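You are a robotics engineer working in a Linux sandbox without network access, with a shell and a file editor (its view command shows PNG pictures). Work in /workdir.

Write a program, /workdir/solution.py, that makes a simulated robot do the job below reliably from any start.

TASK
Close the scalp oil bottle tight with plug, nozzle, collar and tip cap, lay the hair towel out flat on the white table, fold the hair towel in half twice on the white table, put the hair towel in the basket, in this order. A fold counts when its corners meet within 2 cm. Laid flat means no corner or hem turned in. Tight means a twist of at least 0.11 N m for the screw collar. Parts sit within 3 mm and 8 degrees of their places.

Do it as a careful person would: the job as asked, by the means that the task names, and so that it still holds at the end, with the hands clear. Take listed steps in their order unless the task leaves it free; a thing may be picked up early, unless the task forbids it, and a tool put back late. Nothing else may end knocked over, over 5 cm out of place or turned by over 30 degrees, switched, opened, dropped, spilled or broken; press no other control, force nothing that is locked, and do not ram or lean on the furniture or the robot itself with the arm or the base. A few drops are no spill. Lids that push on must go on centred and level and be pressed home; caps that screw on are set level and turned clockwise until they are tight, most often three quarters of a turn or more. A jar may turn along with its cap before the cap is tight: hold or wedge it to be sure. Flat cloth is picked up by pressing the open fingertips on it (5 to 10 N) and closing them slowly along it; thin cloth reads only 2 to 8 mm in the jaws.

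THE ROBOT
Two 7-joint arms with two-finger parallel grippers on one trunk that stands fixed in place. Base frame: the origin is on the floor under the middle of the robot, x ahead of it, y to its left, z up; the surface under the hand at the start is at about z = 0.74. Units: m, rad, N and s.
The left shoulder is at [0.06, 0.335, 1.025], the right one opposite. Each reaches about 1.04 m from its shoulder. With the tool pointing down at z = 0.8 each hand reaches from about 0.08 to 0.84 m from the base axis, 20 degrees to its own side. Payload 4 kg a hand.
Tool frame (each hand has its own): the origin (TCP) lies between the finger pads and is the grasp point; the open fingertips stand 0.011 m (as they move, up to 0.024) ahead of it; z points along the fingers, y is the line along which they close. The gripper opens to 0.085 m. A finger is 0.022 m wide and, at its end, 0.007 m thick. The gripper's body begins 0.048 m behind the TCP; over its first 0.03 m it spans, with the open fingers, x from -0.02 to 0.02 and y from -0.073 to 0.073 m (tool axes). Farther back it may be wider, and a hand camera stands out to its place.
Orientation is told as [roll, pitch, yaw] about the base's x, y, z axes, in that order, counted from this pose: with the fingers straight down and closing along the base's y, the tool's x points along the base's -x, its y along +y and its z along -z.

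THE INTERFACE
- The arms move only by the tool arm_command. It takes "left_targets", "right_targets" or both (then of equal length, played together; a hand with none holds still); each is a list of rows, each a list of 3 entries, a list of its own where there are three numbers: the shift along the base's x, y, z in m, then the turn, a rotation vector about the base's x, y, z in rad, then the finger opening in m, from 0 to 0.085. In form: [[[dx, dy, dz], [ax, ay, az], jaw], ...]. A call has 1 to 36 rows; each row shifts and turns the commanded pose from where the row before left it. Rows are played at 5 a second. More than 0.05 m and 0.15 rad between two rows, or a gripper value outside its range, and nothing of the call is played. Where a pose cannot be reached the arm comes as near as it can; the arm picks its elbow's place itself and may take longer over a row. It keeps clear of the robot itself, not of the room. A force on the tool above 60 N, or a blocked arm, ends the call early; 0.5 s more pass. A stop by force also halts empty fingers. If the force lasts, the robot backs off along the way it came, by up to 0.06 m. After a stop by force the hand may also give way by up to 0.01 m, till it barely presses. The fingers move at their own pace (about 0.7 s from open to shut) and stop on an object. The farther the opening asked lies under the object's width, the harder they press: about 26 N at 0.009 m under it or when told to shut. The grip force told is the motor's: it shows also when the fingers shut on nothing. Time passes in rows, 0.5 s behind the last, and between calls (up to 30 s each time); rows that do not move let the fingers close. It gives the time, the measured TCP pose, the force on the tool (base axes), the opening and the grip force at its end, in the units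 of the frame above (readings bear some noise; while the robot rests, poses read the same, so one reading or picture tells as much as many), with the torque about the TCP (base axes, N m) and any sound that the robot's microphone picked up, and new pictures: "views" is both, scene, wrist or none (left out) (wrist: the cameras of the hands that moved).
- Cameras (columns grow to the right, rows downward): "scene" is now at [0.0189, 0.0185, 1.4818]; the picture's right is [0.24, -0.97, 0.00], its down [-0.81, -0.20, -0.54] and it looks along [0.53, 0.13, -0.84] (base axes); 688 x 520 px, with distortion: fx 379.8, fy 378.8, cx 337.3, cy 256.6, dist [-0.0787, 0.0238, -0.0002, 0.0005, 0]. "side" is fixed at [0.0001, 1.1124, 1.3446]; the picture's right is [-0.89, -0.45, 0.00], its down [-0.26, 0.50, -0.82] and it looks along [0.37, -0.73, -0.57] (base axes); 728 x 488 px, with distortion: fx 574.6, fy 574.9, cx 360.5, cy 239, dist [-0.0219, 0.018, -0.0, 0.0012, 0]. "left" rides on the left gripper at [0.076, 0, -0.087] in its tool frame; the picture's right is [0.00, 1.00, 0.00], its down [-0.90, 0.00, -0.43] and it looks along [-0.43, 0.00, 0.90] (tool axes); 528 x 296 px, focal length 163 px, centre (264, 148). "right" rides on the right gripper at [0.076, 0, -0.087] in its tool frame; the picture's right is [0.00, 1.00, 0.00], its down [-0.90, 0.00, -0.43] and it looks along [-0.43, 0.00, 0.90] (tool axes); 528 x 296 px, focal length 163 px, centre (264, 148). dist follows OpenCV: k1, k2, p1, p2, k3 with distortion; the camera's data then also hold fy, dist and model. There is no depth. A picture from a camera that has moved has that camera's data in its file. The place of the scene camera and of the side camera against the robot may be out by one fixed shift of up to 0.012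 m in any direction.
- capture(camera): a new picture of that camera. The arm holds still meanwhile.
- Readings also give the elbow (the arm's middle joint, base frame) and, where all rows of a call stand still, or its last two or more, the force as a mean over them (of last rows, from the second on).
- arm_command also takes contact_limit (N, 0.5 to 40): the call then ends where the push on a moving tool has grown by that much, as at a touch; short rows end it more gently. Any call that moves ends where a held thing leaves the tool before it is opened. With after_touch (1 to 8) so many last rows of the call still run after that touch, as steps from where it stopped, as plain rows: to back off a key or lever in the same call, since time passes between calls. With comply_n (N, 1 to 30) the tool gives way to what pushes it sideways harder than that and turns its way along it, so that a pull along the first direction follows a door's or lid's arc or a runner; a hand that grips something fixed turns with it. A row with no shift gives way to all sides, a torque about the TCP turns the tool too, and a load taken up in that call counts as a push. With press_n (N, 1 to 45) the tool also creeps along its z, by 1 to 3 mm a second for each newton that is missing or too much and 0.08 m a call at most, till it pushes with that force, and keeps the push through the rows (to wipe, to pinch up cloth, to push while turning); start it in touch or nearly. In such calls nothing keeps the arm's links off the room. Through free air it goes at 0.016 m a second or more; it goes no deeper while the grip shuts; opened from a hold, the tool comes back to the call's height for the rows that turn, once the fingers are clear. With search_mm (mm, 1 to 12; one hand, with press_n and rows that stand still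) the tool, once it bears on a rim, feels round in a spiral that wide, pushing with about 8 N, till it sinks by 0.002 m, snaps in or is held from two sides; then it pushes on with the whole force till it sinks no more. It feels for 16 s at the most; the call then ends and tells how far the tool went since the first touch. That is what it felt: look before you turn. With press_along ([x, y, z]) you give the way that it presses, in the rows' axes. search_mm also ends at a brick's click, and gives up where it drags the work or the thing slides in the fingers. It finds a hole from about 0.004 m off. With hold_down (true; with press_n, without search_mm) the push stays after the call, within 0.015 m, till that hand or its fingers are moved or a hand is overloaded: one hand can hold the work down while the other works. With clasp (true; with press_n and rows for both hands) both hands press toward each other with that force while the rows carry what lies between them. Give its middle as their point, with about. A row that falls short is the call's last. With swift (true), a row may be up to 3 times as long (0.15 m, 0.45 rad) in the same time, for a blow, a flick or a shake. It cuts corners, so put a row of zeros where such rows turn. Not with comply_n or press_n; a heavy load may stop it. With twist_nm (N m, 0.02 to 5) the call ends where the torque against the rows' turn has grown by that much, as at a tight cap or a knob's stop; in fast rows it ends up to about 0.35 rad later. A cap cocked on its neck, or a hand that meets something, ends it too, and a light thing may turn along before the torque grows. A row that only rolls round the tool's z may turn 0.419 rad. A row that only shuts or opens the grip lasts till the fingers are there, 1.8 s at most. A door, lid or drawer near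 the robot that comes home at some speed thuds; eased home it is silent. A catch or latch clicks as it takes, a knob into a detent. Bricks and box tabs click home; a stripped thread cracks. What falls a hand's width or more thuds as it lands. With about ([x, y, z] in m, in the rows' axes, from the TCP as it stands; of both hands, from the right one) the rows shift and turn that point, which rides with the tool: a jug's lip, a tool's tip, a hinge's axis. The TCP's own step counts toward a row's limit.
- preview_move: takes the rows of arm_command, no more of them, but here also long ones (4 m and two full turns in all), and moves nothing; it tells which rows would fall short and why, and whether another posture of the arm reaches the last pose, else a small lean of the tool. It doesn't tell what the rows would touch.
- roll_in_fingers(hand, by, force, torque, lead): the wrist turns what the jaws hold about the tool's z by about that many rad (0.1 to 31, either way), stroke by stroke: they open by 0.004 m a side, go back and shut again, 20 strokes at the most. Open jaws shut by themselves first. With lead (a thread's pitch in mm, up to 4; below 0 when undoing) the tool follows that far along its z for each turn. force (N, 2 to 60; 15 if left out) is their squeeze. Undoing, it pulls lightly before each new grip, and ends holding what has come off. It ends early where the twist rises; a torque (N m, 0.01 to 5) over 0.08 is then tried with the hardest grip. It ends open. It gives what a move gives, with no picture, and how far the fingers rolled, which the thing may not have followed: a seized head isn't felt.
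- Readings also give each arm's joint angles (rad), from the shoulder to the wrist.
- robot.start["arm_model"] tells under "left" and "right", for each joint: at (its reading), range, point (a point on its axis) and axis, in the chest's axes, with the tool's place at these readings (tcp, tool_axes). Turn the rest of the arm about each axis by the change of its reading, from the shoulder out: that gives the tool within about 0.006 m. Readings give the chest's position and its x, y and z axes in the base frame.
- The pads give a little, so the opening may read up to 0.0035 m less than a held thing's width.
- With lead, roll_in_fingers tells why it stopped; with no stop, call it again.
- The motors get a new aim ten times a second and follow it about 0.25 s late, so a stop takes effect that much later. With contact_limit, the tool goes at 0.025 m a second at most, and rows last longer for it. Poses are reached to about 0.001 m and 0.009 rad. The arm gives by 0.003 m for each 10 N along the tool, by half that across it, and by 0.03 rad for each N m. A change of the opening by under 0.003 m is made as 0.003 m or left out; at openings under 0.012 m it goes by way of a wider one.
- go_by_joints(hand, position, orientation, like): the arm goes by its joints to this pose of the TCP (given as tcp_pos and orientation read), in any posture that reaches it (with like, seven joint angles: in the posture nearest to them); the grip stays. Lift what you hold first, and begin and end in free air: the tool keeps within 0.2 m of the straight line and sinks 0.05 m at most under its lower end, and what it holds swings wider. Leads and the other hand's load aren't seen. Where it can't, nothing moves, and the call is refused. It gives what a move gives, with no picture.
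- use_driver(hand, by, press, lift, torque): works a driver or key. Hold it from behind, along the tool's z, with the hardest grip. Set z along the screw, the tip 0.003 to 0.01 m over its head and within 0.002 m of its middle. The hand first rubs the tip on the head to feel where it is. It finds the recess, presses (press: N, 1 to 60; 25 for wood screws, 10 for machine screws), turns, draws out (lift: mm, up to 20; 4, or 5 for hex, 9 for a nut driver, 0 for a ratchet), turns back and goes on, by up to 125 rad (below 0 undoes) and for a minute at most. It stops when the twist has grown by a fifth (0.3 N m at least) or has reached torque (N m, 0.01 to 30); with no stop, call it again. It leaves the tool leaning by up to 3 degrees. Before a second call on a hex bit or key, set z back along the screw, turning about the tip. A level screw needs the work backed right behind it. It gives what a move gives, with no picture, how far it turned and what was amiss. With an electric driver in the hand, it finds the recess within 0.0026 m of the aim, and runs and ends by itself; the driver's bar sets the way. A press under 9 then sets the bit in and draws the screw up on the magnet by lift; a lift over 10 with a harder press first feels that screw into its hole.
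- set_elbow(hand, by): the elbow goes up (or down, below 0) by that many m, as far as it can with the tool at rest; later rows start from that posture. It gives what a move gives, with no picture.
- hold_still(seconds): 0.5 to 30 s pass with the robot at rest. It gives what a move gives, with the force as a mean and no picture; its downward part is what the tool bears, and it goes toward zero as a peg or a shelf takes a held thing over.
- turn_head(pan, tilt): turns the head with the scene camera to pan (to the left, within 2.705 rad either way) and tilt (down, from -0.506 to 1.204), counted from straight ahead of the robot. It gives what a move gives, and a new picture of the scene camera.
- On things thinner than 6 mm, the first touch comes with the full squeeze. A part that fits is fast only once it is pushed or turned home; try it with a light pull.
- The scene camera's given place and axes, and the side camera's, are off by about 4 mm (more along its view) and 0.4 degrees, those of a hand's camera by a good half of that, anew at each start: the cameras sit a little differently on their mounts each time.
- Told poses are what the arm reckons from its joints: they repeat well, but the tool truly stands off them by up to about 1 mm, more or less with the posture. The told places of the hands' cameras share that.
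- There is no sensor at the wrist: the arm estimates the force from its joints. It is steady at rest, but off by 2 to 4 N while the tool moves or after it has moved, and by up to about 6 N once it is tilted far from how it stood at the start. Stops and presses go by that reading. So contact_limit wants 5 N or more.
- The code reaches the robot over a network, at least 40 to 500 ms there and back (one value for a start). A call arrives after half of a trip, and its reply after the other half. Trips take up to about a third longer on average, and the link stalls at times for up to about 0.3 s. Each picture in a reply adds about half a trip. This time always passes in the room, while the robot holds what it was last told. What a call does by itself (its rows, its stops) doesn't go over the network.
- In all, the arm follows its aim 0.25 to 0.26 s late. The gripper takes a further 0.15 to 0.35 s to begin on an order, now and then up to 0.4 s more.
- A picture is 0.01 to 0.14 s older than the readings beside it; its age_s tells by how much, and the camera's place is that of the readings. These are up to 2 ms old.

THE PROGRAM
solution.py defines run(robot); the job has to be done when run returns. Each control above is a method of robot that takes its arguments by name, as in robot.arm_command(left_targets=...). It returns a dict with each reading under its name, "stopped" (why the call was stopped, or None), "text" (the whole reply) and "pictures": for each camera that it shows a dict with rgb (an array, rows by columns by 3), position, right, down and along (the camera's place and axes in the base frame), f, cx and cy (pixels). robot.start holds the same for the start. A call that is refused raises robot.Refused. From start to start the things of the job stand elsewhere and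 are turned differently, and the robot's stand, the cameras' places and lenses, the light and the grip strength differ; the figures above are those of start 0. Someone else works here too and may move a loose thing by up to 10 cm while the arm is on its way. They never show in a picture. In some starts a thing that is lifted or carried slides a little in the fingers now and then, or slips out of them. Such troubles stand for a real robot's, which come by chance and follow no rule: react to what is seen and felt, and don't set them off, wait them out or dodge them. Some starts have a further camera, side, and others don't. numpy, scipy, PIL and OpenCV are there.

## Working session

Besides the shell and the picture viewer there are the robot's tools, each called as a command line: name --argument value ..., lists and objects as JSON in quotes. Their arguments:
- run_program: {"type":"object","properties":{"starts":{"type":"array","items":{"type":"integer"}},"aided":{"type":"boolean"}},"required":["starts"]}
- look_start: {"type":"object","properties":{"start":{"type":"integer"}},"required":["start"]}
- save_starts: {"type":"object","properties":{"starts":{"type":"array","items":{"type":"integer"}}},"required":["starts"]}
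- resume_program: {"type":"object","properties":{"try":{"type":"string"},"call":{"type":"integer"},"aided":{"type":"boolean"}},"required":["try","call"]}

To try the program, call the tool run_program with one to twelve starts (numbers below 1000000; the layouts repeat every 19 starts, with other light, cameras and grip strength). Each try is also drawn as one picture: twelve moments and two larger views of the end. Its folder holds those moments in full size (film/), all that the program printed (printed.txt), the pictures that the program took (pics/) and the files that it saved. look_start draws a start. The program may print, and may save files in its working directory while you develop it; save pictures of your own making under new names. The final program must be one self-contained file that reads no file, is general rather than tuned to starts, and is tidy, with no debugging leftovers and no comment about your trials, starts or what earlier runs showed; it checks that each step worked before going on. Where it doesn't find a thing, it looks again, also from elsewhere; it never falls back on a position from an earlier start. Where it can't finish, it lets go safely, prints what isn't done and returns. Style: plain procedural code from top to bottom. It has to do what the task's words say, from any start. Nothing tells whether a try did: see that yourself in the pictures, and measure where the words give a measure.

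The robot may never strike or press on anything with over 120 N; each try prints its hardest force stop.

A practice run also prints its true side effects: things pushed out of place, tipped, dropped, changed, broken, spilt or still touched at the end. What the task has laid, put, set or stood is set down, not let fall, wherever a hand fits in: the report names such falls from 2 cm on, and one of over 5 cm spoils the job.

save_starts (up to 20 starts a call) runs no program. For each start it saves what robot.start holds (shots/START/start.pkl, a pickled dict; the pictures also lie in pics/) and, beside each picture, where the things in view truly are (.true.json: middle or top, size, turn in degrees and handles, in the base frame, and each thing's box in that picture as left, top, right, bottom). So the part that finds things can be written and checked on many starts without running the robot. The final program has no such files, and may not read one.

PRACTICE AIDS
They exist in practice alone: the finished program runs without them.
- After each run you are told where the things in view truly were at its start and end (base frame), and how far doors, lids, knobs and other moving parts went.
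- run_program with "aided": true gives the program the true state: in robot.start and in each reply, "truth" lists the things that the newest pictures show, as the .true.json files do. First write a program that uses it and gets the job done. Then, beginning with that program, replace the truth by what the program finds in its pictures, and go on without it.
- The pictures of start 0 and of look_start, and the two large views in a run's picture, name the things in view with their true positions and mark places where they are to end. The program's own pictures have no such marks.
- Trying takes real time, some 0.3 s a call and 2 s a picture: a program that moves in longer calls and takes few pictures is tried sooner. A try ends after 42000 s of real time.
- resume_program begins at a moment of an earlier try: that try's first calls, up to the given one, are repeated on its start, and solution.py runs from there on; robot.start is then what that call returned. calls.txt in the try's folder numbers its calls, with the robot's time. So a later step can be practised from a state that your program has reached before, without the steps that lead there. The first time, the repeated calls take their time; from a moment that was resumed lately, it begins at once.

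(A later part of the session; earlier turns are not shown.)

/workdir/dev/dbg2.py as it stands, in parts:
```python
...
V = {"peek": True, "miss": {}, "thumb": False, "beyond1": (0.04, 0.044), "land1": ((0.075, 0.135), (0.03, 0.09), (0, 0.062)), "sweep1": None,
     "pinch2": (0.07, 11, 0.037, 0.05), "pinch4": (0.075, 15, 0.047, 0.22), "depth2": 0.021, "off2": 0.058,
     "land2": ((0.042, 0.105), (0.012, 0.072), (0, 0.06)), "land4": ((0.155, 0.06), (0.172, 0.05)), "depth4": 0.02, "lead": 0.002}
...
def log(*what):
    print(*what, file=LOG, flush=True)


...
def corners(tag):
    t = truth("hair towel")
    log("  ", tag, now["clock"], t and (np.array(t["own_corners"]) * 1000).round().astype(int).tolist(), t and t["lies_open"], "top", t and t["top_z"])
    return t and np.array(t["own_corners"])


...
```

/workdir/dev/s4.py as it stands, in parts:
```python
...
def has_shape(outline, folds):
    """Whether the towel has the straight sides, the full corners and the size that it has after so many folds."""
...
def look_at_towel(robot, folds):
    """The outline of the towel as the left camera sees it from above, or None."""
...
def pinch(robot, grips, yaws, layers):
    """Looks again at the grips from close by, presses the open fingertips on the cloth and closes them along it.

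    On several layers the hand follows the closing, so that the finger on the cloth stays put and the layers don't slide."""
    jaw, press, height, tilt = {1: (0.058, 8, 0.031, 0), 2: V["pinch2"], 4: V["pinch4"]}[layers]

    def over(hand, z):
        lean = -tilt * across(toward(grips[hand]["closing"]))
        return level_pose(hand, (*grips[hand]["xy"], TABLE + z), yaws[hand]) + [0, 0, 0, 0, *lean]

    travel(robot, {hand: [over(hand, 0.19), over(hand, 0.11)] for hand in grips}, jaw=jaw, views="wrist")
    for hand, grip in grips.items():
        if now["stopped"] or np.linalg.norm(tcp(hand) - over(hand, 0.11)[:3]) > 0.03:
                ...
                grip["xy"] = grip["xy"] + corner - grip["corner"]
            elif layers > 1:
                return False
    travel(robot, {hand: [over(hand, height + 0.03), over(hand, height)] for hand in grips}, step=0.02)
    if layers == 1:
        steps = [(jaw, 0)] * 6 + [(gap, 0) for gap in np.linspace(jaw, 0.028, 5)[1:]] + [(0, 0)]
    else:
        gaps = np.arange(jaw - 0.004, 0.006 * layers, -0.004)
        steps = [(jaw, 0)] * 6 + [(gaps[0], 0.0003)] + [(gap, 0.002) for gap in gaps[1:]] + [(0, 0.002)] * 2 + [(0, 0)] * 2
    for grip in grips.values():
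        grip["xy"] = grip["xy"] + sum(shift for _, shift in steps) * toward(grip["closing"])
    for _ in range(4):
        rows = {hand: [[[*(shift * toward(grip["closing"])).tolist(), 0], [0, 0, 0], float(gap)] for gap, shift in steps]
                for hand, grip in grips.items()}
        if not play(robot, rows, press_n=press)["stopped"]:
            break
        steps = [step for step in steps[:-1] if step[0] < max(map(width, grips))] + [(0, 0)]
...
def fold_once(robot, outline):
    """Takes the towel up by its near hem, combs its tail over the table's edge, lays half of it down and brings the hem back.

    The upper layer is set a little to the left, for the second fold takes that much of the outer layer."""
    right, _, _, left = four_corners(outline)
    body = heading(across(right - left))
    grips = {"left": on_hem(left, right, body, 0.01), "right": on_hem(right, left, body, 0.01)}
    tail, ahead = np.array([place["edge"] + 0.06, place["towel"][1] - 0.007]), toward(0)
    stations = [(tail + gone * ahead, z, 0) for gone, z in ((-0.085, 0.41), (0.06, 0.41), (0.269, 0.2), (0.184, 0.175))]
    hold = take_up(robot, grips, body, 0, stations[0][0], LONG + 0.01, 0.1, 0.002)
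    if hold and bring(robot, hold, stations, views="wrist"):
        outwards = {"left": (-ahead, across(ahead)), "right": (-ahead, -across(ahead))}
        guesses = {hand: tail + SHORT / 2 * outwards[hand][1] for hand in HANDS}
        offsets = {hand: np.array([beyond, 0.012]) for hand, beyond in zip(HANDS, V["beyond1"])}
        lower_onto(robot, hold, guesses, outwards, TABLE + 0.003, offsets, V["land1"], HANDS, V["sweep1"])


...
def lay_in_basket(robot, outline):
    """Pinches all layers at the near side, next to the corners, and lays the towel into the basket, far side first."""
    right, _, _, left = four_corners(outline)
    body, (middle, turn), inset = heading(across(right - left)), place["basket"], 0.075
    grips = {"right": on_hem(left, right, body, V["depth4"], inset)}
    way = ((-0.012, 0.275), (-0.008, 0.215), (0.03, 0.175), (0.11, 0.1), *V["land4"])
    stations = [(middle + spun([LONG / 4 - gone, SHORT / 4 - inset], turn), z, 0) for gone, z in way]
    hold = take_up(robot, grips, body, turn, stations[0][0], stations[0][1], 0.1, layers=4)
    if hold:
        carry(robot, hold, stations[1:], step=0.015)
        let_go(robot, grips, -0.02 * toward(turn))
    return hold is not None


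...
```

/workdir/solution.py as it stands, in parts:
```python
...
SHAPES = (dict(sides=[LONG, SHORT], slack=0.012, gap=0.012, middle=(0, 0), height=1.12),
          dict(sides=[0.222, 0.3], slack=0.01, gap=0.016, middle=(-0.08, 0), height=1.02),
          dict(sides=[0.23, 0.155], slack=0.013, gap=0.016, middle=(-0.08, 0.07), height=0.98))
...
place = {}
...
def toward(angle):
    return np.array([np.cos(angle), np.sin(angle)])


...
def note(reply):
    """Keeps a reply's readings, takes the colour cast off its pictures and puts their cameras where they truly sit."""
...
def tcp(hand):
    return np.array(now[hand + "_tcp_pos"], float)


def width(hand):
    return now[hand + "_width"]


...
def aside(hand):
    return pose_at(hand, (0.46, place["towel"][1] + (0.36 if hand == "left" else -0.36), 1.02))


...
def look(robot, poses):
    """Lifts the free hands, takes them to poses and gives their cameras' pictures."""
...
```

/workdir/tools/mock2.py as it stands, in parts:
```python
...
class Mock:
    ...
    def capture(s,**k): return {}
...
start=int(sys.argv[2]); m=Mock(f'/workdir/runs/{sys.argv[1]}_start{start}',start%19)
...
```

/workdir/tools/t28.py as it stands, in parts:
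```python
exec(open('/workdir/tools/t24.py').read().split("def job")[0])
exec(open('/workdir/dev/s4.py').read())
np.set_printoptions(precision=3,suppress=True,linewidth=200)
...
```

resume_program --try "041_start23" --call 153 --aided true

```text
start 23: the program ran to its end; ended at 493 s after 18 calls; force stops 0; side effects: none; picture: runs/051_start23/film.png
truly, at the start (base frame, m): scalp oil bottle middle [0.518, 0.526, 0.794], turned -94.0 degrees; nozzle middle [0.446, 0.501, 0.763], turned -94.0 degrees; drip plug middle [0.451, 0.559, 0.753], turned -94.0 degrees; screw collar middle [0.385, 0.508, 0.753], turned -94.0 degrees; tip cap middle [0.391, 0.564, 0.752], turned -94.0 degrees; hair towel middle [0.529, 0.214, 0.766], its own corners [[0.596, 0.286, 0.743], [0.527, 0.228, 0.743], [0.398, 0.289, 0.743], [0.573, 0.166, 0.783]], 20% lying open; white table top [0.665, 0.222, 0.74], turned 90.0 degrees; towel basket top [0.495, -0.138, 0.744], turned -90.0 degrees; basket middle [0.495, -0.138, 0.762], turned -90.0 degrees; small yellow tray middle [0.459, 0.53, 0.745], turned -94.0 degrees
truly, at the end (base frame, m): scalp oil bottle middle [0.519, 0.526, 0.794], turned -101.0 degrees; nozzle middle [0.519, 0.526, 0.865], turned -159.0 degrees; screw collar middle [0.519, 0.526, 0.843], turned 129.0 degrees; tip cap middle [0.519, 0.526, 0.883], turned -92.0 degrees; hair towel middle [0.475, 0.283, 0.751], its own corners [[0.366, 0.356, 0.756], [0.365, 0.356, 0.748], [0.364, 0.344, 0.743], [0.368, 0.342, 0.762]], 28% lying open; white table top [0.665, 0.222, 0.74], turned 90.0 degrees; towel basket top [0.495, -0.138, 0.744], turned -90.0 degrees; small yellow tray middle [0.458, 0.53, 0.745], turned -94.0 degrees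; yellow t-shirt middle [0.722, 0.483, 0.772], its own corners (two of the hem, then the upper outer ends) [[0.801, 0.488, 0.741], [0.729, 0.479, 0.741], [0.673, 0.581, 0.741], [0.777, 0.406, 0.741]], the middle of its top edge [0.638, 0.506, 0.745], 21% lying open
(0.06, 11, 0.034, 0.06) 0.014 0.024
pinched L1 [366, 336] [[2, 12, 8], [-4, -253, 26], [1, -258, 25]] tcp [23.0, -255.0, 31.0] w 0.0084 0.0084
landed L1 [364, 347] [[1, 12, 11], [2, -20, 39], [7, -23, 39]] tcp [29.0, -23.0, 45.0] w 0.0076 0.0055
done L1 [364, 344] [[1, 12, 8], [2, 12, 16], [4, -2, 22]] tcp [28.0, -1.0, 141.0] w 0.0477 0.0477
pinched L1 [364, 344] [[1, 12, 8], [2, 12, 16], [4, -2, 22]] tcp [43.0, -76.0, 196.0] w 0.0851 0.0752
landed L1 [364, 344] [[1, 12, 8], [2, 12, 16], [4, -2, 22]] tcp [43.0, -76.0, 196.0] w 0.0851 0.0752
done L1 [364, 344] [[1, 12, 8], [2, 12, 16], [4, -2, 22]] tcp [49.0, -81.0, 257.0] w 0.0851 0.0583
The job is done.
```

```bash
cd /workdir
python3 - <<'E'
s=open('/workdir/dev/s4.py').read()
s=s.replace('steps = [(jaw, 0)] * 6 + [(gaps[0], 0.0003)]','steps = [(jaw, 0)] * V["wait"] + [(gaps[0], 0.0003)]')
s=s.replace('np.array([beyond, 0.012])','np.array([beyond, V["shift"]])')
s=s.replace('let_go(robot, grips, -0.02 * toward(turn))','let_go(robot, grips, -toward(turn) if V["led4"] else None)')
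open('/workdir/dev/s4.py','w').write(s)
s=open('/workdir/dev/dbg2.py').read()
a=s.index('"pinch2"'); b=s.index('LOG = ')
s=s[:a]+'''"pinch2": (0.06, 11, 0.034, 0.06), "depth2": 0.014, "off2": 0.024, "land2": ((0.06, 0.1), (0.03, 0.07), (0.008, 0.052), (0, 0.043)),
     "pinch4": (0.075, 15, 0.047, 0.22), "land4": ((0.155, 0.06), (0.172, 0.05)), "depth4": 0.02, "led4": False, "lead": 0.002, "wait": 6, "shift": 0.012}
'''+s[b:]
open('/workdir/dev/dbg2.py','w').write(s)
E
cat > dev/rt.py <<'E'


_job, _stow, _pinch, _let_go = do_job, stow, pinch, let_go
DEEP, SHALLOW, DEEPER = dict(pinch4=(0.075, 15, 0.047, 0.22), depth4=0.02), dict(pinch4=(0.066, 15, 0.047, 0.24), depth4=0.014), dict(pinch4=(0.084, 15, 0.044, 0.2), depth4=0.028)
VARIANTS = {"A": dict(DEEP, land4=((0.155, 0.056), (0.172, 0.046)), led4=False, wait=6),
            "B": dict(DEEP, land4=((0.155, 0.056), (0.178, 0.038)), led4=True, wait=9),
            "C": dict(SHALLOW, land4=((0.165, 0.056), (0.188, 0.038)), led4=True, wait=9),
            "D": dict(SHALLOW, land4=((0.155, 0.07), (0.165, 0.06)), led4=True, wait=9),
            "E": dict(DEEPER, land4=((0.145, 0.056), (0.165, 0.038)), led4=True, wait=9)}


def close_bottle(robot):
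    return True


def glance(robot, tag):
    if V.get("late"):
        note(robot.capture(camera="right"))
        corners("%s %s tcp %s w %s" % (tag, V["late"], (tcp("right") * 1000).round().tolist(), width("right")))


def pinch(robot, grips, yaws, layers):
    if layers == 2:
        V["late"] = "F2"
    elif layers == 1:
        V["late"] = None
    out = _pinch(robot, grips, yaws, layers)
    glance(robot, "PINCHED")
    return out


def let_go(robot, hands, sweep=None):
    glance(robot, "LANDED")
    _let_go(robot, hands, sweep)
    glance(robot, "LEFT")


def stow(robot, outline):
    names = [("ABCDE" * 2)[V["k"] % 5 + i] for i in range(5)]
    basket = place["basket"]
    spot = place["towel"] + SHAPES[2]["middle"]
    for name in names[:4]:
        V.update(VARIANTS[name], late=name)
        look(robot, {"left": aside("left")})
        place["basket"] = (spot, 0.0)
        lay_in_basket(robot, outline)
        outline = look_at_towel(robot, 2)
        if not has_shape(outline, 2):
            log("SPOILT", name)
            return True
    place["basket"] = basket
    V.update(VARIANTS[names[4]], late=names[4])
    V["land4"] = [(a, z + 0.004) for a, z in V["land4"]]
    _stow(robot, outline)
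    return True


def do_job(robot):
    V["k"] = k = int(robot.start["pictures"]["left"]["rgb"].sum()) % 20
    V.update(cap=5400, shift=(0.012, 0.009)[k % 2], off2=(0.024, 0.03)[k // 10])
    log("START", k, V["shift"], V["off2"])
    try:
        return _job(robot)
    except TimeoutError:
        log("CAP")
        return 0
E
sh tools/mk.sh dev/rt.py; python3 tools/undef.py solution.py; cat tools/mock2.py | head -60; cat tools/folds.py
```

```text
shadow seen in misfit
shadow seen in sample
shadow param count in still
shadow count in play
shadow seen in hold_bottle
shadow count in tips_of
shadow corners in has_shape
unused {'run', 'start_id', 'known'}
longest 411 lines 1330
# dry run with recorded pictures: catches plain errors in the towel code
import sys,os,glob,pickle,json
os.makedirs('/tmp/mock',exist_ok=True); os.chdir('/tmp/mock')
exec(open('/workdir/solution.py').read())
sys.path.insert(0,'/workdir/tools'); from ortho import load
class Mock:
    class Refused(Exception): pass
    def __init__(s,d,start):
        s.start=pickle.load(open(f'/workdir/shots/{start}/start.pkl','rb'))
        s.r={k:v for k,v in s.start.items() if k!='pictures'}
        s.pics={h:[load(f) for f in sorted(glob.glob(d+'/pics/*_%s.png'%h))] for h in HANDS}; s.at={h:0 for h in HANDS}
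    def arm_command(s,views=None,**k):
        for h in HANDS:
            rows=k.get(h+'_targets')
            if not rows: continue
            p=np.array(s.r[h+'_tcp_pos'],float); R=Rotation.from_euler('xyz',s.r[h+'_orientation'])
            j=list(s.r[h+'_joint angles']); y0=pose_of(h)[3]-easy_yaw(h,p)
            for d,a,jaw in rows:
                json.dumps([d,a,jaw]); assert np.linalg.norm(d)<=.05 and np.linalg.norm(a)<=.15,(d,a)
                e=easy_yaw(h,p); p=p+d; R=Rotation.from_rotvec(a)*R; y0+=a[2]-(easy_yaw(h,p)-e)
            if abs(y0)>2.7: print("wrist",h,round(y0,2),s.r["clock"],p.round(2))
            j[6]=y0*(-1 if h=='left' else 1); j[1]=.4; j[2]=0
            s.r.update({h+'_tcp_pos':p.tolist(),h+'_orientation':R.as_euler('xyz').tolist(),h+'_width':max(jaw,.008),h+'_joint angles':j})
        s.r['clock']=round(s.r['clock']+.2*len(next(v for kk,v in k.items() if kk.endswith('targets')))+.8,1); s.r['stopped']=None; s.r['text']=''
        out=dict(s.r)
        if views=='wrist':
            out['pictures']={}
            for h in HANDS:
                if h+'_targets' not in k: continue
                ax=Rotation.from_euler('xyz',s.r[h+'_orientation']).as_matrix()@DOWN; c=s.r[h+'_tcp_pos']+ax@LENS
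                cand=range(s.at[h],min(s.at[h]+4,len(s.pics[h]))); 
                i=min(cand,key=lambda i:np.linalg.norm(s.pics[h][i]['position']-c)+.004*(i-s.at[h]),default=len(s.pics[h])-1)
                if np.linalg.norm(s.pics[h][i]['position']-c)<.05: s.at[h]=i+1
                out['pictures'][h]=s.pics[h][i]
        return out
    def set_elbow(s,**k): return dict(s.r)
    def capture(s,**k): return {}
    def go_by_joints(s,**k): raise s.Refused('mock')
start=int(sys.argv[2]); m=Mock(f'/workdir/runs/{sys.argv[1]}_start{start}',start%19)
T={t['name']:t for f in glob.glob(f'/workdir/shots/{start%19}/pics/*.true.json') for t in json.load(open(f))['things']}
def survey(robot):
    for hand in HANDS:
        picture = robot.start["pictures"][hand]
        whites[hand], mounts[hand] = table_colour(picture["rgb"]), mount_error(picture)
    note(robot.start); b=np.array(T['basket']['centre'][:2]); place.update(edge=b[0]-.19,basket=(b,0.),towel=b+[.06,.327]); return True
close_bottle=lambda r:True
run(m); print(m.r['clock'])
import sys,re,glob,json,numpy as np
for d in sorted(glob.glob('runs/%s_start*'%sys.argv[1]),key=lambda s:int(s.split('start')[1])):
    L=open(d+'/log.txt').read().split('\n'); acts=[]; last=None; out=[]; order=None
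    def f2(tag):
        c=last[order][:,:2]; c=c-c[0]
        out.append('%s x%s y%s=%d'%(tag,c[1:,0].tolist(),c[1:,1].tolist(),round(np.linalg.norm(c[:,None]-c,axis=2).max())))
    for i,l in enumerate(L):
        m=re.search(r'(look \d+|END|close \w+) [\d.]+ (\[\[.*?\]\]) ([\d.]+)',l)
        if m: last=np.array(json.loads(m.group(2)))
        if l.startswith('ACTION'): acts.append({'tip':'T','diagonal':'D'}.get(l.split()[1]) or ('N' if l.split()[2]=='0.0' else 'L')+('' if l.split()[3]=='True' else '?'))
        if l.startswith('MISSED'): acts.append('miss')
        if l.startswith('RECOVER'): acts.append('rec')
        if l.startswith('FLAT') and last is not None:
            acts.append('FLAT@%.0f'%float(l.split()[1]))
            mid=last.mean(0); key=[(p[1]>mid[1],p[0]>mid[0]) for p in last]
            order=[key.index(k) for k in ((True,True),(True,False),(False,False),(False,True))]
        if l.startswith('FOLD'): acts.append(l[3:5]+re.sub(r'\s+',',',L[i+1][9:].replace('0.','')))
        if last is None or order is None: continue
        if l.startswith('FOLD1'):
            c=last[order]; out.append('F1 L%s R%s'%((c[1]-c[0])[:2].tolist(),(c[2]-c[3])[:2].tolist()))
        if l.startswith('FOLD2'): f2('F2')
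        if m and m.group(1).startswith('close') and m.group(1)!='close 0': f2('n'+m.group(1)[6:])
        if 'in basket? (' in l and '-0.0' in l: f2('END')
    print(d.split('start')[1],'k'+L[0][6:8],' '.join(acts)); print('      ',' | '.join(out).replace(', ',','))
```

run_program --starts '[57,58,60,61,63,65,66,67,69,70,72,74]' --aided true

```text
start 57: the program ran to its end; ended at 460 s after 143 calls; force stops 0; side effects: none; picture: runs/052_start57/film.png
truly, at the start (base frame, m): scalp oil bottle middle [0.564, 0.478, 0.794], turned -93.0 degrees; nozzle middle [0.492, 0.452, 0.763], turned -93.0 degrees; drip plug middle [0.496, 0.51, 0.753], turned -93.0 degrees; screw collar middle [0.431, 0.457, 0.753], turned -93.0 degrees; tip cap middle [0.436, 0.513, 0.752], turned -93.0 degrees; hair towel middle [0.529, 0.164, 0.766], its own corners [[0.596, 0.236, 0.743], [0.527, 0.178, 0.743], [0.398, 0.239, 0.743], [0.573, 0.116, 0.783]], 20% lying open; white table top [0.665, 0.172, 0.74], turned 90.0 degrees; towel basket top [0.495, -0.188, 0.744], turned -90.0 degrees; basket middle [0.495, -0.188, 0.762], turned -90.0 degrees; small yellow tray middle [0.504, 0.481, 0.745], turned -93.0 degrees
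truly, at the end (base frame, m): scalp oil bottle middle [0.564, 0.478, 0.794], turned -93.0 degrees; nozzle middle [0.492, 0.452, 0.763], turned -93.0 degrees; drip plug middle [0.496, 0.51, 0.753], turned -93.0 degrees; screw collar middle [0.431, 0.457, 0.753], turned -93.0 degrees; tip cap middle [0.436, 0.513, 0.752], turned -93.0 degrees; hair towel middle [0.494, -0.188, 0.756], its own corners [[0.384, -0.116, 0.76], [0.386, -0.112, 0.754], [0.394, -0.122, 0.747], [0.385, -0.132, 0.764]], 27% lying open; white table top [0.665, 0.172, 0.74], turned 90.0 degrees; towel basket top [0.495, -0.188, 0.744], turned -90.0 degrees; small yellow tray middle [0.504, 0.481, 0.745], turned -93.0 degrees; basket middle [0.495, -0.188, 0.762], turned -90.0 degrees; yellow t-shirt middle [0.722, 0.433, 0.772], its own corners (two of the hem, then the upper outer ends) [[0.801, 0.437, 0.741], [0.729, 0.429, 0.741], [0.673, 0.531, 0.741], [0.777, 0.356, 0.741]], the middle of its top edge [0.638, 0.456, 0.745], 21% lying open; mini blender base middle [0.739, -0.103, 0.782], turned -90.0 degrees
The job is done.

start 58: the program ran to its end; ended at 436 s after 143 calls; force stops 0; side effects: none; picture: runs/052_start58/film.png
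truly, at the start (base frame, m): scalp oil bottle middle [0.496, 0.367, 0.794], turned -94.0 degrees; nozzle middle [0.424, 0.342, 0.763], turned -94.0 degrees; drip plug middle [0.428, 0.399, 0.753], turned -94.0 degrees; screw collar middle [0.362, 0.348, 0.753], turned -94.0 degrees; tip cap middle [0.368, 0.404, 0.752], turned -94.0 degrees; hair towel middle [0.529, 0.064, 0.766], its own corners [[0.596, 0.136, 0.743], [0.527, 0.078, 0.743], [0.398, 0.139, 0.743], [0.573, 0.016, 0.783]], 20% lying open; white table top [0.665, 0.072, 0.74], turned 90.0 degrees; towel basket top [0.495, -0.288, 0.744], turned -90.0 degrees; small yellow tray middle [0.436, 0.371, 0.745], turned -94.0 degrees; basket middle [0.495, -0.288, 0.762], turned -90.0 degrees; yellow t-shirt middle [0.722, 0.333, 0.772], its own corners (two of the hem, then the upper outer ends) [[0.801, 0.338, 0.741], [0.729, 0.329, 0.741], [0.673, 0.431, 0.741], [0.777, 0.256, 0.741]], the middle of its top edge [0.638, 0.356, 0.745], 21% lying open
truly, at the end (base frame, m): scalp oil bottle middle [0.496, 0.367, 0.794], turned -94.0 degrees; nozzle middle [0.424, 0.342, 0.763], turned -94.0 degrees; drip plug middle [0.428, 0.399, 0.753], turned -94.0 degrees; screw collar middle [0.362, 0.348, 0.753], turned -94.0 degrees; tip cap middle [0.368, 0.404, 0.752], turned -94.0 degrees; hair towel middle [0.501, -0.293, 0.757], its own corners [[0.396, -0.219, 0.753], [0.397, -0.218, 0.747], [0.413, -0.236, 0.747], [0.396, -0.232, 0.759]], 27% lying open; white table top [0.665, 0.072, 0.74], turned 90.0 degrees; towel basket top [0.495, -0.288, 0.744], turned -90.0 degrees; small yellow tray middle [0.436, 0.371, 0.745], turned -94.0 degrees; basket middle [0.495, -0.288, 0.762], turned -90.0 degrees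; yellow t-shirt middle [0.722, 0.333, 0.772], its own corners (two of the hem, then the upper outer ends) [[0.801, 0.338, 0.741], [0.729, 0.329, 0.741], [0.673, 0.431, 0.741], [0.777, 0.256, 0.741]], the middle of its top edge [0.638, 0.356, 0.745], 21% lying open; mini blender base middle [0.739, -0.203, 0.782], turned -90.0 degrees
The job is done.

start 60: the program ran to its end; ended at 420 s after 142 calls; force stops 0; side effects: none; picture: runs/052_start60/film.png
truly, at the start (base frame, m): scalp oil bottle middle [0.544, 0.415, 0.794], turned -101.0 degrees; nozzle middle [0.47, 0.398, 0.763], turned -101.0 degrees; drip plug middle [0.481, 0.455, 0.753], turned -101.0 degrees; screw collar middle [0.409, 0.412, 0.753], turned -101.0 degrees; tip cap middle [0.422, 0.466, 0.752], turned -101.0 degrees; hair towel middle [0.529, 0.114, 0.766], its own corners [[0.596, 0.186, 0.743], [0.527, 0.128, 0.743], [0.398, 0.189, 0.743], [0.573, 0.066, 0.783]], 20% lying open; white table top [0.665, 0.122, 0.74], turned 90.0 degrees; towel basket top [0.495, -0.238, 0.744], turned -90.0 degrees; small yellow tray middle [0.485, 0.426, 0.745], turned -101.0 degrees; basket middle [0.495, -0.238, 0.762], turned -90.0 degrees; yellow t-shirt middle [0.722, 0.383, 0.772], its own corners (two of the hem, then the upper outer ends) [[0.801, 0.387, 0.741], [0.729, 0.379, 0.741], [0.673, 0.481, 0.741], [0.777, 0.306, 0.741]], the middle of its top edge [0.638, 0.406, 0.745], 21% lying open
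truly, at the end (base frame, m): scalp oil bottle middle [0.544, 0.415, 0.794], turned -101.0 degrees; nozzle middle [0.47, 0.398, 0.763], turned -101.0 degrees; drip plug middle [0.481, 0.455, 0.753], turned -101.0 degrees; screw collar middle [0.409, 0.412, 0.753], turned -101.0 degrees; tip cap middle [0.422, 0.466, 0.752], turned -101.0 degrees; hair towel middle [0.487, -0.243, 0.757], its own corners [[0.384, -0.163, 0.76], [0.383, -0.161, 0.749], [0.395, -0.172, 0.747], [0.384, -0.178, 0.765]], 27% lying open; white table top [0.665, 0.122, 0.74], turned 90.0 degrees; towel basket top [0.495, -0.238, 0.744], turned -90.0 degrees; small yellow tray middle [0.485, 0.426, 0.745], turned -101.0 degrees; basket middle [0.495, -0.238, 0.762], turned -90.0 degrees; yellow t-shirt middle [0.722, 0.383, 0.772], its own corners (two of the hem, then the upper outer ends) [[0.801, 0.387, 0.741], [0.729, 0.379, 0.741], [0.673, 0.481, 0.741], [0.777, 0.306, 0.741]], the middle of its top edge [0.638, 0.406, 0.745], 21% lying open; mini blender base middle [0.739, -0.153, 0.782], turned -90.0 degrees
The job is done.

start 61: the program ran to its end; ended at 406 s after 128 calls; force stops 0; side effects: none; picture: runs/052_start61/film.png
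truly, at the start (base frame, m): scalp oil bottle middle [0.519, 0.526, 0.794], turned -94.0 degrees; nozzle middle [0.446, 0.501, 0.763], turned -94.0 degrees; drip plug middle [0.451, 0.559, 0.753], turned -94.0 degrees; screw collar middle [0.385, 0.508, 0.753], turned -94.0 degrees; tip cap middle [0.391, 0.564, 0.752], turned -94.0 degrees; hair towel middle [0.529, 0.214, 0.766], its own corners [[0.596, 0.286, 0.743], [0.527, 0.228, 0.743], [0.398, 0.289, 0.743], [0.573, 0.166, 0.783]], 20% lying open; white table top [0.665, 0.222, 0.74], turned 90.0 degrees; towel basket top [0.495, -0.138, 0.744], turned -90.0 degrees; small yellow tray middle [0.459, 0.53, 0.745], turned -94.0 degrees; basket middle [0.495, -0.138, 0.762], turned -90.0 degrees; yellow t-shirt middle [0.722, 0.483, 0.772], its own corners (two of the hem, then the upper outer ends) [[0.801, 0.487, 0.741], [0.729, 0.479, 0.741], [0.673, 0.581, 0.741], [0.777, 0.406, 0.741]], the middle of its top edge [0.638, 0.506, 0.745], 21% lying open; mini blender base middle [0.739, -0.053, 0.782], turned -90.0 degrees
truly, at the end (base frame, m): scalp oil bottle middle [0.519, 0.526, 0.794], turned -94.0 degrees; nozzle middle [0.446, 0.501, 0.763], turned -94.0 degrees; drip plug middle [0.451, 0.559, 0.753], turned -94.0 degrees; screw collar middle [0.385, 0.508, 0.753], turned -94.0 degrees; tip cap middle [0.391, 0.564, 0.752], turned -94.0 degrees; hair towel middle [0.457, 0.261, 0.754], its own corners [[0.343, 0.32, 0.752], [0.344, 0.332, 0.743], [0.361, 0.316, 0.743], [0.342, 0.305, 0.756]], 27% lying open; white table top [0.665, 0.222, 0.74], turned 90.0 degrees; towel basket top [0.495, -0.138, 0.744], turned -90.0 degrees; basket middle [0.495, -0.138, 0.762], turned -90.0 degrees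; small yellow tray middle [0.459, 0.53, 0.745], turned -94.0 degrees; yellow t-shirt middle [0.722, 0.483, 0.772], its own corners (two of the hem, then the upper outer ends) [[0.801, 0.487, 0.741], [0.729, 0.479, 0.741], [0.673, 0.581, 0.741], [0.777, 0.406, 0.741]], the middle of its top edge [0.638, 0.506, 0.745], 21% lying open; mini blender base middle [0.739, -0.053, 0.782], turned -90.0 degrees; brush cushion middle [0.583, -0.497, 0.746], turned -5.0 degrees
The job is done.

start 63: the program ran to its end; ended at 574 s after 159 calls; force stops 0; side effects: none; picture: runs/052_start63/film.png
truly, at the start (base frame, m): scalp oil bottle middle [0.557, 0.481, 0.794], turned -91.0 degrees; nozzle middle [0.487, 0.452, 0.763], turned -91.0 degrees; drip plug middle [0.488, 0.51, 0.753], turned -91.0 degrees; screw collar middle [0.425, 0.455, 0.753], turned -91.0 degrees; tip cap middle [0.428, 0.511, 0.752], turned -91.0 degrees; hair towel middle [0.529, 0.164, 0.766], its own corners [[0.596, 0.236, 0.743], [0.527, 0.178, 0.743], [0.398, 0.239, 0.743], [0.573, 0.116, 0.783]], 20% lying open; white table top [0.665, 0.172, 0.74], turned 90.0 degrees; towel basket top [0.495, -0.188, 0.744], turned -90.0 degrees; small yellow tray middle [0.497, 0.482, 0.745], turned -91.0 degrees; basket middle [0.495, -0.188, 0.762], turned -90.0 degrees; yellow t-shirt middle [0.722, 0.433, 0.772], its own corners (two of the hem, then the upper outer ends) [[0.801, 0.437, 0.741], [0.729, 0.429, 0.741], [0.673, 0.531, 0.741], [0.777, 0.356, 0.741]], the middle of its top edge [0.638, 0.456, 0.745], 21% lying open
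truly, at the end (base frame, m): scalp oil bottle middle [0.557, 0.481, 0.794], turned -91.0 degrees; nozzle middle [0.487, 0.452, 0.763], turned -91.0 degrees; drip plug middle [0.488, 0.51, 0.753], turned -91.0 degrees; screw collar middle [0.425, 0.455, 0.753], turned -91.0 degrees; tip cap middle [0.428, 0.511, 0.752], turned -91.0 degrees; hair towel middle [0.556, 0.135, 0.743], its own corners [[0.783, -0.011, 0.748], [0.779, 0.281, 0.745], [0.331, 0.285, 0.744], [0.326, -0.004, 0.745]], 100% lying open; white table top [0.665, 0.172, 0.74], turned 90.0 degrees; towel basket top [0.495, -0.188, 0.744], turned -90.0 degrees; basket middle [0.495, -0.188, 0.762], turned -90.0 degrees; small yellow tray middle [0.497, 0.482, 0.745], turned -91.0 degrees; yellow t-shirt middle [0.722, 0.433, 0.772], its own corners (two of the hem, then the upper outer ends) [[0.801, 0.437, 0.741], [0.729, 0.429, 0.741], [0.673, 0.531, 0.741], [0.777, 0.356, 0.741]], the middle of its top edge [0.638, 0.456, 0.745], 21% lying open; mini blender base middle [0.739, -0.103, 0.782], turned -90.0 degrees
Not done: close the bottle, lay the towel out flat, fold it twice, put it in the basket.

start 65: the program ran to its end; ended at 494 s after 145 calls; force stops 0; side effects: none; picture: runs/052_start65/film.png
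truly, at the start (base frame, m): scalp oil bottle middle [0.529, 0.418, 0.794], turned -103.0 degrees; nozzle middle [0.454, 0.404, 0.763], turned -103.0 degrees; drip plug middle [0.467, 0.46, 0.753], turned -103.0 degrees; screw collar middle [0.394, 0.419, 0.753], turned -103.0 degrees; tip cap middle [0.408, 0.473, 0.752], turned -103.0 degrees; hair towel middle [0.529, 0.114, 0.766], its own corners [[0.596, 0.186, 0.743], [0.527, 0.128, 0.743], [0.398, 0.189, 0.743], [0.573, 0.066, 0.783]], 20% lying open; white table top [0.665, 0.122, 0.74], turned 90.0 degrees; towel basket top [0.495, -0.238, 0.744], turned -90.0 degrees; small yellow tray middle [0.471, 0.431, 0.745], turned -103.0 degrees; yellow t-shirt middle [0.722, 0.383, 0.772], its own corners (two of the hem, then the upper outer ends) [[0.801, 0.388, 0.741], [0.729, 0.379, 0.741], [0.673, 0.481, 0.741], [0.777, 0.306, 0.741]], the middle of its top edge [0.638, 0.406, 0.745], 21% lying open; basket middle [0.495, -0.238, 0.762], turned -90.0 degrees
truly, at the end (base frame, m): scalp oil bottle middle [0.529, 0.418, 0.794], turned -103.0 degrees; nozzle middle [0.454, 0.404, 0.763], turned -103.0 degrees; drip plug middle [0.467, 0.46, 0.753], turned -103.0 degrees; screw collar middle [0.394, 0.419, 0.753], turned -103.0 degrees; tip cap middle [0.408, 0.473, 0.752], turned -103.0 degrees; hair towel middle [0.484, 0.157, 0.753], its own corners [[0.396, 0.222, 0.762], [0.384, 0.226, 0.743], [0.384, 0.235, 0.748], [0.379, 0.238, 0.754]], 26% lying open; white table top [0.665, 0.122, 0.74], turned 90.0 degrees; towel basket top [0.495, -0.238, 0.744], turned -90.0 degrees; small yellow tray middle [0.471, 0.431, 0.745], turned -103.0 degrees; yellow t-shirt middle [0.722, 0.382, 0.771], its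 own corners (two of the hem, then the upper outer ends) [[0.801, 0.388, 0.741], [0.729, 0.379, 0.741], [0.673, 0.481, 0.741], [0.777, 0.306, 0.741]], the middle of its top edge [0.638, 0.406, 0.745], 21% lying open; basket middle [0.495, -0.238, 0.762], turned -90.0 degrees
Not done: close the bottle, lay the towel out flat, fold it twice, put it in the basket.

start 66: the program ran to its end; ended at 486 s after 147 calls; force stops 0; side effects: none; picture: runs/052_start66/film.png
truly, at the start (base frame, m): scalp oil bottle middle [0.543, 0.455, 0.794], turned -75.0 degrees; nozzle middle [0.483, 0.408, 0.763], turned -75.0 degrees; drip plug middle [0.468, 0.464, 0.753], turned -75.0 degrees; screw collar middle [0.423, 0.394, 0.753], turned -75.0 degrees; tip cap middle [0.41, 0.449, 0.752], turned -75.0 degrees; hair towel middle [0.529, 0.114, 0.766], its own corners [[0.596, 0.186, 0.743], [0.527, 0.128, 0.743], [0.398, 0.189, 0.743], [0.573, 0.066, 0.783]], 20% lying open; white table top [0.665, 0.122, 0.74], turned 90.0 degrees; towel basket top [0.495, -0.238, 0.744], turned -90.0 degrees; small yellow tray middle [0.485, 0.44, 0.745], turned -75.0 degrees; yellow t-shirt middle [0.722, 0.383, 0.772], its own corners (two of the hem, then the upper outer ends) [[0.801, 0.387, 0.741], [0.729, 0.379, 0.741], [0.673, 0.481, 0.741], [0.777, 0.306, 0.741]], the middle of its top edge [0.638, 0.406, 0.745], 21% lying open
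truly, at the end (base frame, m): scalp oil bottle middle [0.543, 0.455, 0.794], turned -75.0 degrees; nozzle middle [0.483, 0.408, 0.763], turned -75.0 degrees; drip plug middle [0.468, 0.464, 0.753], turned -75.0 degrees; screw collar middle [0.423, 0.394, 0.753], turned -75.0 degrees; tip cap middle [0.41, 0.449, 0.752], turned -75.0 degrees; hair towel middle [0.481, 0.154, 0.754], its own corners [[0.38, 0.237, 0.747], [0.379, 0.218, 0.748], [0.38, 0.217, 0.743], [0.378, 0.221, 0.759]], 27% lying open; white table top [0.665, 0.122, 0.74], turned 90.0 degrees; towel basket top [0.495, -0.238, 0.744], turned -90.0 degrees; small yellow tray middle [0.485, 0.44, 0.745], turned -75.0 degrees; yellow t-shirt middle [0.722, 0.382, 0.771], its own corners (two of the hem, then the upper outer ends) [[0.801, 0.387, 0.741], [0.729, 0.379, 0.741], [0.673, 0.481, 0.741], [0.777, 0.306, 0.741]], the middle of its top edge [0.638, 0.406, 0.745], 21% lying open; basket middle [0.495, -0.238, 0.762], turned -90.0 degrees
Not done: close the bottle, lay the towel out flat, fold it twice, put it in the basket.

start 67: the program ran to its end; ended at 416 s after 143 calls; force stops 0; side effects: none; picture: runs/052_start67/film.png
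truly, at the start (base frame, m): scalp oil bottle middle [0.5, 0.528, 0.794], turned -98.0 degrees; nozzle middle [0.427, 0.508, 0.763], turned -98.0 degrees; drip plug middle [0.435, 0.566, 0.753], turned -98.0 degrees; screw collar middle [0.366, 0.519, 0.753], turned -98.0 degrees; tip cap middle [0.375, 0.574, 0.752], turned -98.0 degrees; hair towel middle [0.529, 0.214, 0.766], its own corners [[0.596, 0.286, 0.743], [0.527, 0.228, 0.743], [0.398, 0.289, 0.743], [0.573, 0.166, 0.783]], 20% lying open; white table top [0.665, 0.222, 0.74], turned 90.0 degrees; towel basket top [0.495, -0.138, 0.744], turned -90.0 degrees; basket middle [0.495, -0.138, 0.762], turned -90.0 degrees; small yellow tray middle [0.441, 0.537, 0.745], turned -98.0 degrees; yellow t-shirt middle [0.722, 0.483, 0.772], its own corners (two of the hem, then the upper outer ends) [[0.801, 0.488, 0.741], [0.729, 0.479, 0.741], [0.673, 0.581, 0.741], [0.777, 0.406, 0.741]], the middle of its top edge [0.638, 0.506, 0.745], 21% lying open
truly, at the end (base frame, m): scalp oil bottle middle [0.5, 0.528, 0.794], turned -98.0 degrees; nozzle middle [0.427, 0.508, 0.763], turned -98.0 degrees; drip plug middle [0.435, 0.566, 0.753], turned -98.0 degrees; screw collar middle [0.366, 0.519, 0.753], turned -98.0 degrees; tip cap middle [0.375, 0.574, 0.752], turned -98.0 degrees; hair towel middle [0.492, -0.15, 0.758], its own corners [[0.375, -0.07, 0.753], [0.375, -0.072, 0.747], [0.449, -0.082, 0.747], [0.374, -0.096, 0.759]], 28% lying open; white table top [0.665, 0.222, 0.74], turned 90.0 degrees; towel basket top [0.495, -0.138, 0.744], turned -90.0 degrees; small yellow tray middle [0.441, 0.537, 0.745], turned -98.0 degrees; basket middle [0.495, -0.138, 0.762], turned -90.0 degrees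; yellow t-shirt middle [0.722, 0.483, 0.772], its own corners (two of the hem, then the upper outer ends) [[0.801, 0.488, 0.741], [0.729, 0.479, 0.741], [0.673, 0.581, 0.741], [0.777, 0.406, 0.741]], the middle of its top edge [0.638, 0.506, 0.745], 21% lying open; mini blender base middle [0.739, -0.053, 0.782], turned -90.0 degrees
The job is done.

start 69: the program ran to its end; ended at 518 s after 168 calls; force stops 0; side effects: none; picture: runs/052_start69/film.png
truly, at the start (base frame, m): scalp oil bottle middle [0.51, 0.457, 0.794], turned -82.0 degrees; nozzle middle [0.445, 0.418, 0.763], turned -82.0 degrees; drip plug middle [0.437, 0.475, 0.753], turned -82.0 degrees; screw collar middle [0.383, 0.411, 0.753], turned -82.0 degrees; tip cap middle [0.377, 0.467, 0.752], turned -82.0 degrees; hair towel middle [0.529, 0.114, 0.766], its own corners [[0.596, 0.186, 0.743], [0.527, 0.128, 0.743], [0.398, 0.189, 0.743], [0.573, 0.066, 0.783]], 20% lying open; white table top [0.665, 0.122, 0.74], turned 90.0 degrees; towel basket top [0.486, -0.233, 0.744], turned -91.0 degrees; small yellow tray middle [0.451, 0.449, 0.745], turned -82.0 degrees; basket middle [0.486, -0.233, 0.762], turned -91.0 degrees; yellow t-shirt middle [0.722, 0.383, 0.772], its own corners (two of the hem, then the upper outer ends) [[0.801, 0.388, 0.741], [0.729, 0.379, 0.741], [0.673, 0.481, 0.741], [0.777, 0.306, 0.741]], the middle of its top edge [0.638, 0.406, 0.745], 21% lying open
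truly, at the end (base frame, m): scalp oil bottle middle [0.51, 0.457, 0.794], turned -82.0 degrees; nozzle middle [0.445, 0.418, 0.763], turned -82.0 degrees; drip plug middle [0.437, 0.475, 0.753], turned -82.0 degrees; screw collar middle [0.383, 0.411, 0.753], turned -82.0 degrees; tip cap middle [0.377, 0.467, 0.752], turned -82.0 degrees; hair towel middle [0.476, -0.237, 0.758], its own corners [[0.362, -0.161, 0.754], [0.364, -0.157, 0.748], [0.428, -0.172, 0.747], [0.359, -0.178, 0.758]], 27% lying open; white table top [0.665, 0.122, 0.74], turned 90.0 degrees; towel basket top [0.486, -0.233, 0.744], turned -91.0 degrees; basket middle [0.486, -0.233, 0.762], turned -91.0 degrees; small yellow tray middle [0.451, 0.449, 0.745], turned -82.0 degrees; yellow t-shirt middle [0.722, 0.383, 0.772], its own corners (two of the hem, then the upper outer ends) [[0.801, 0.388, 0.741], [0.729, 0.379, 0.741], [0.673, 0.481, 0.741], [0.777, 0.306, 0.741]], the middle of its top edge [0.638, 0.406, 0.745], 21% lying open; mini blender base middle [0.739, -0.153, 0.782], turned -90.0 degrees; brush cushion middle [0.584, -0.597, 0.746], turned -5.0 degrees
Not done: close the bottle, lay the towel out flat, fold it twice, put it in the basket.

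start 70: the program ran to its end; ended at 554 s after 165 calls; force stops 0; side effects: none; picture: runs/052_start70/film.png
truly, at the start (base frame, m): scalp oil bottle middle [0.514, 0.553, 0.794], turned -80.0 degrees; nozzle middle [0.45, 0.511, 0.763], turned -80.0 degrees; drip plug middle [0.44, 0.568, 0.753], turned -80.0 degrees; screw collar middle [0.389, 0.502, 0.753], turned -80.0 degrees; tip cap middle [0.381, 0.557, 0.752], turned -80.0 degrees; hair towel middle [0.529, 0.214, 0.766], its own corners [[0.596, 0.286, 0.743], [0.527, 0.228, 0.743], [0.398, 0.289, 0.743], [0.573, 0.166, 0.783]], 20% lying open; white table top [0.665, 0.222, 0.74], turned 90.0 degrees; towel basket top [0.484, -0.136, 0.744], turned -91.0 degrees; basket middle [0.484, -0.136, 0.762], turned -91.0 degrees; small yellow tray middle [0.455, 0.542, 0.745], turned -80.0 degrees
truly, at the end (base frame, m): scalp oil bottle middle [0.514, 0.553, 0.794], turned -80.0 degrees; nozzle middle [0.45, 0.511, 0.763], turned -80.0 degrees; drip plug middle [0.44, 0.568, 0.753], turned -80.0 degrees; screw collar middle [0.389, 0.502, 0.753], turned -80.0 degrees; tip cap middle [0.381, 0.557, 0.752], turned -80.0 degrees; hair towel middle [0.489, 0.262, 0.752], its own corners [[0.402, 0.341, 0.743], [0.387, 0.336, 0.75], [0.386, 0.317, 0.761], [0.378, 0.318, 0.743]], 27% lying open; white table top [0.665, 0.222, 0.74], turned 90.0 degrees; towel basket top [0.484, -0.136, 0.744], turned -91.0 degrees; small yellow tray middle [0.455, 0.542, 0.745], turned -80.0 degrees; yellow t-shirt middle [0.722, 0.481, 0.771], its own corners (two of the hem, then the upper outer ends) [[0.801, 0.487, 0.741], [0.729, 0.479, 0.741], [0.672, 0.581, 0.741], [0.777, 0.406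, 0.741]], the middle of its top edge [0.638, 0.506, 0.745], 20% lying open; basket middle [0.484, -0.136, 0.762], turned -91.0 degrees
Not done: close the bottle, lay the towel out flat, fold it twice, put it in the basket.

start 72: the program ran to its end; ended at 467 s after 144 calls; force stops 0; side effects: none; picture: runs/052_start72/film.png
truly, at the start (base frame, m): scalp oil bottle middle [0.548, 0.555, 0.794], turned -101.0 degrees; nozzle middle [0.474, 0.54, 0.763], turned -101.0 degrees; drip plug middle [0.485, 0.597, 0.753], turned -101.0 degrees; screw collar middle [0.413, 0.554, 0.753], turned -101.0 degrees; tip cap middle [0.426, 0.609, 0.752], turned -101.0 degrees; hair towel middle [0.529, 0.264, 0.766], its own corners [[0.596, 0.336, 0.743], [0.527, 0.278, 0.743], [0.398, 0.339, 0.743], [0.573, 0.216, 0.783]], 20% lying open; towel basket top [0.495, -0.088, 0.744], turned -90.0 degrees; small yellow tray middle [0.489, 0.567, 0.745], turned -101.0 degrees; basket middle [0.495, -0.088, 0.762], turned -90.0 degrees
truly, at the end (base frame, m): scalp oil bottle middle [0.548, 0.555, 0.794], turned -101.0 degrees; nozzle middle [0.474, 0.54, 0.763], turned -101.0 degrees; drip plug middle [0.485, 0.597, 0.753], turned -101.0 degrees; screw collar middle [0.413, 0.554, 0.753], turned -101.0 degrees; tip cap middle [0.426, 0.609, 0.752], turned -101.0 degrees; hair towel middle [0.51, -0.093, 0.756], its own corners [[0.399, -0.025, 0.758], [0.399, -0.016, 0.75], [0.406, -0.04, 0.747], [0.395, -0.046, 0.763]], 27% lying open; white table top [0.665, 0.272, 0.74], turned 90.0 degrees; towel basket top [0.495, -0.088, 0.744], turned -90.0 degrees; small yellow tray middle [0.489, 0.567, 0.745], turned -101.0 degrees; basket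 middle [0.495, -0.088, 0.762], turned -90.0 degrees; yellow t-shirt middle [0.722, 0.533, 0.772], its own corners (two of the hem, then the upper outer ends) [[0.801, 0.538, 0.741], [0.729, 0.529, 0.741], [0.673, 0.631, 0.741], [0.777, 0.456, 0.741]], the middle of its top edge [0.638, 0.556, 0.745], 21% lying open; mini blender base middle [0.739, -0.003, 0.782], turned -90.0 degrees
The job is done.

start 74: the program ran to its end; ended at 408 s after 128 calls; force stops 0; side effects: none; picture: runs/052_start74/film.png
truly, at the start (base frame, m): scalp oil bottle middle [0.613, 0.529, 0.794], turned -92.0 degrees; nozzle middle [0.543, 0.501, 0.763], turned -92.0 degrees; drip plug middle [0.544, 0.559, 0.753], turned -92.0 degrees; screw collar middle [0.481, 0.505, 0.753], turned -92.0 degrees; tip cap middle [0.484, 0.561, 0.752], turned -92.0 degrees; hair towel middle [0.629, 0.214, 0.766], its own corners [[0.696, 0.286, 0.743], [0.627, 0.228, 0.743], [0.498, 0.289, 0.743], [0.673, 0.166, 0.783]], 20% lying open; towel basket top [0.595, -0.138, 0.744], turned -90.0 degrees; basket middle [0.595, -0.138, 0.762], turned -90.0 degrees; small yellow tray middle [0.553, 0.531, 0.745], turned -92.0 degrees
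truly, at the end (base frame, m): scalp oil bottle middle [0.613, 0.529, 0.794], turned -92.0 degrees; nozzle middle [0.543, 0.501, 0.763], turned -92.0 degrees; drip plug middle [0.544, 0.559, 0.753], turned -92.0 degrees; screw collar middle [0.481, 0.505, 0.753], turned -92.0 degrees; tip cap middle [0.484, 0.561, 0.752], turned -92.0 degrees; hair towel middle [0.571, 0.257, 0.754], its own corners [[0.46, 0.321, 0.763], [0.463, 0.313, 0.743], [0.48, 0.314, 0.743], [0.46, 0.301, 0.775]], 26% lying open; white table top [0.765, 0.222, 0.74], turned 90.0 degrees; towel basket top [0.595, -0.138, 0.744], turned -90.0 degrees; basket middle [0.595, -0.138, 0.762], turned -90.0 degrees; small yellow tray middle [0.553, 0.531, 0.745], turned -92.0 degrees; yellow t-shirt middle [0.822, 0.483, 0.772], its own corners (two of the hem, then the upper outer ends) [[0.901, 0.488, 0.741], [0.829, 0.479, 0.741], [0.773, 0.581, 0.741], [0.877, 0.406, 0.741]], the middle of its top edge [0.738, 0.506, 0.745], 21% lying open
The job is done.
```

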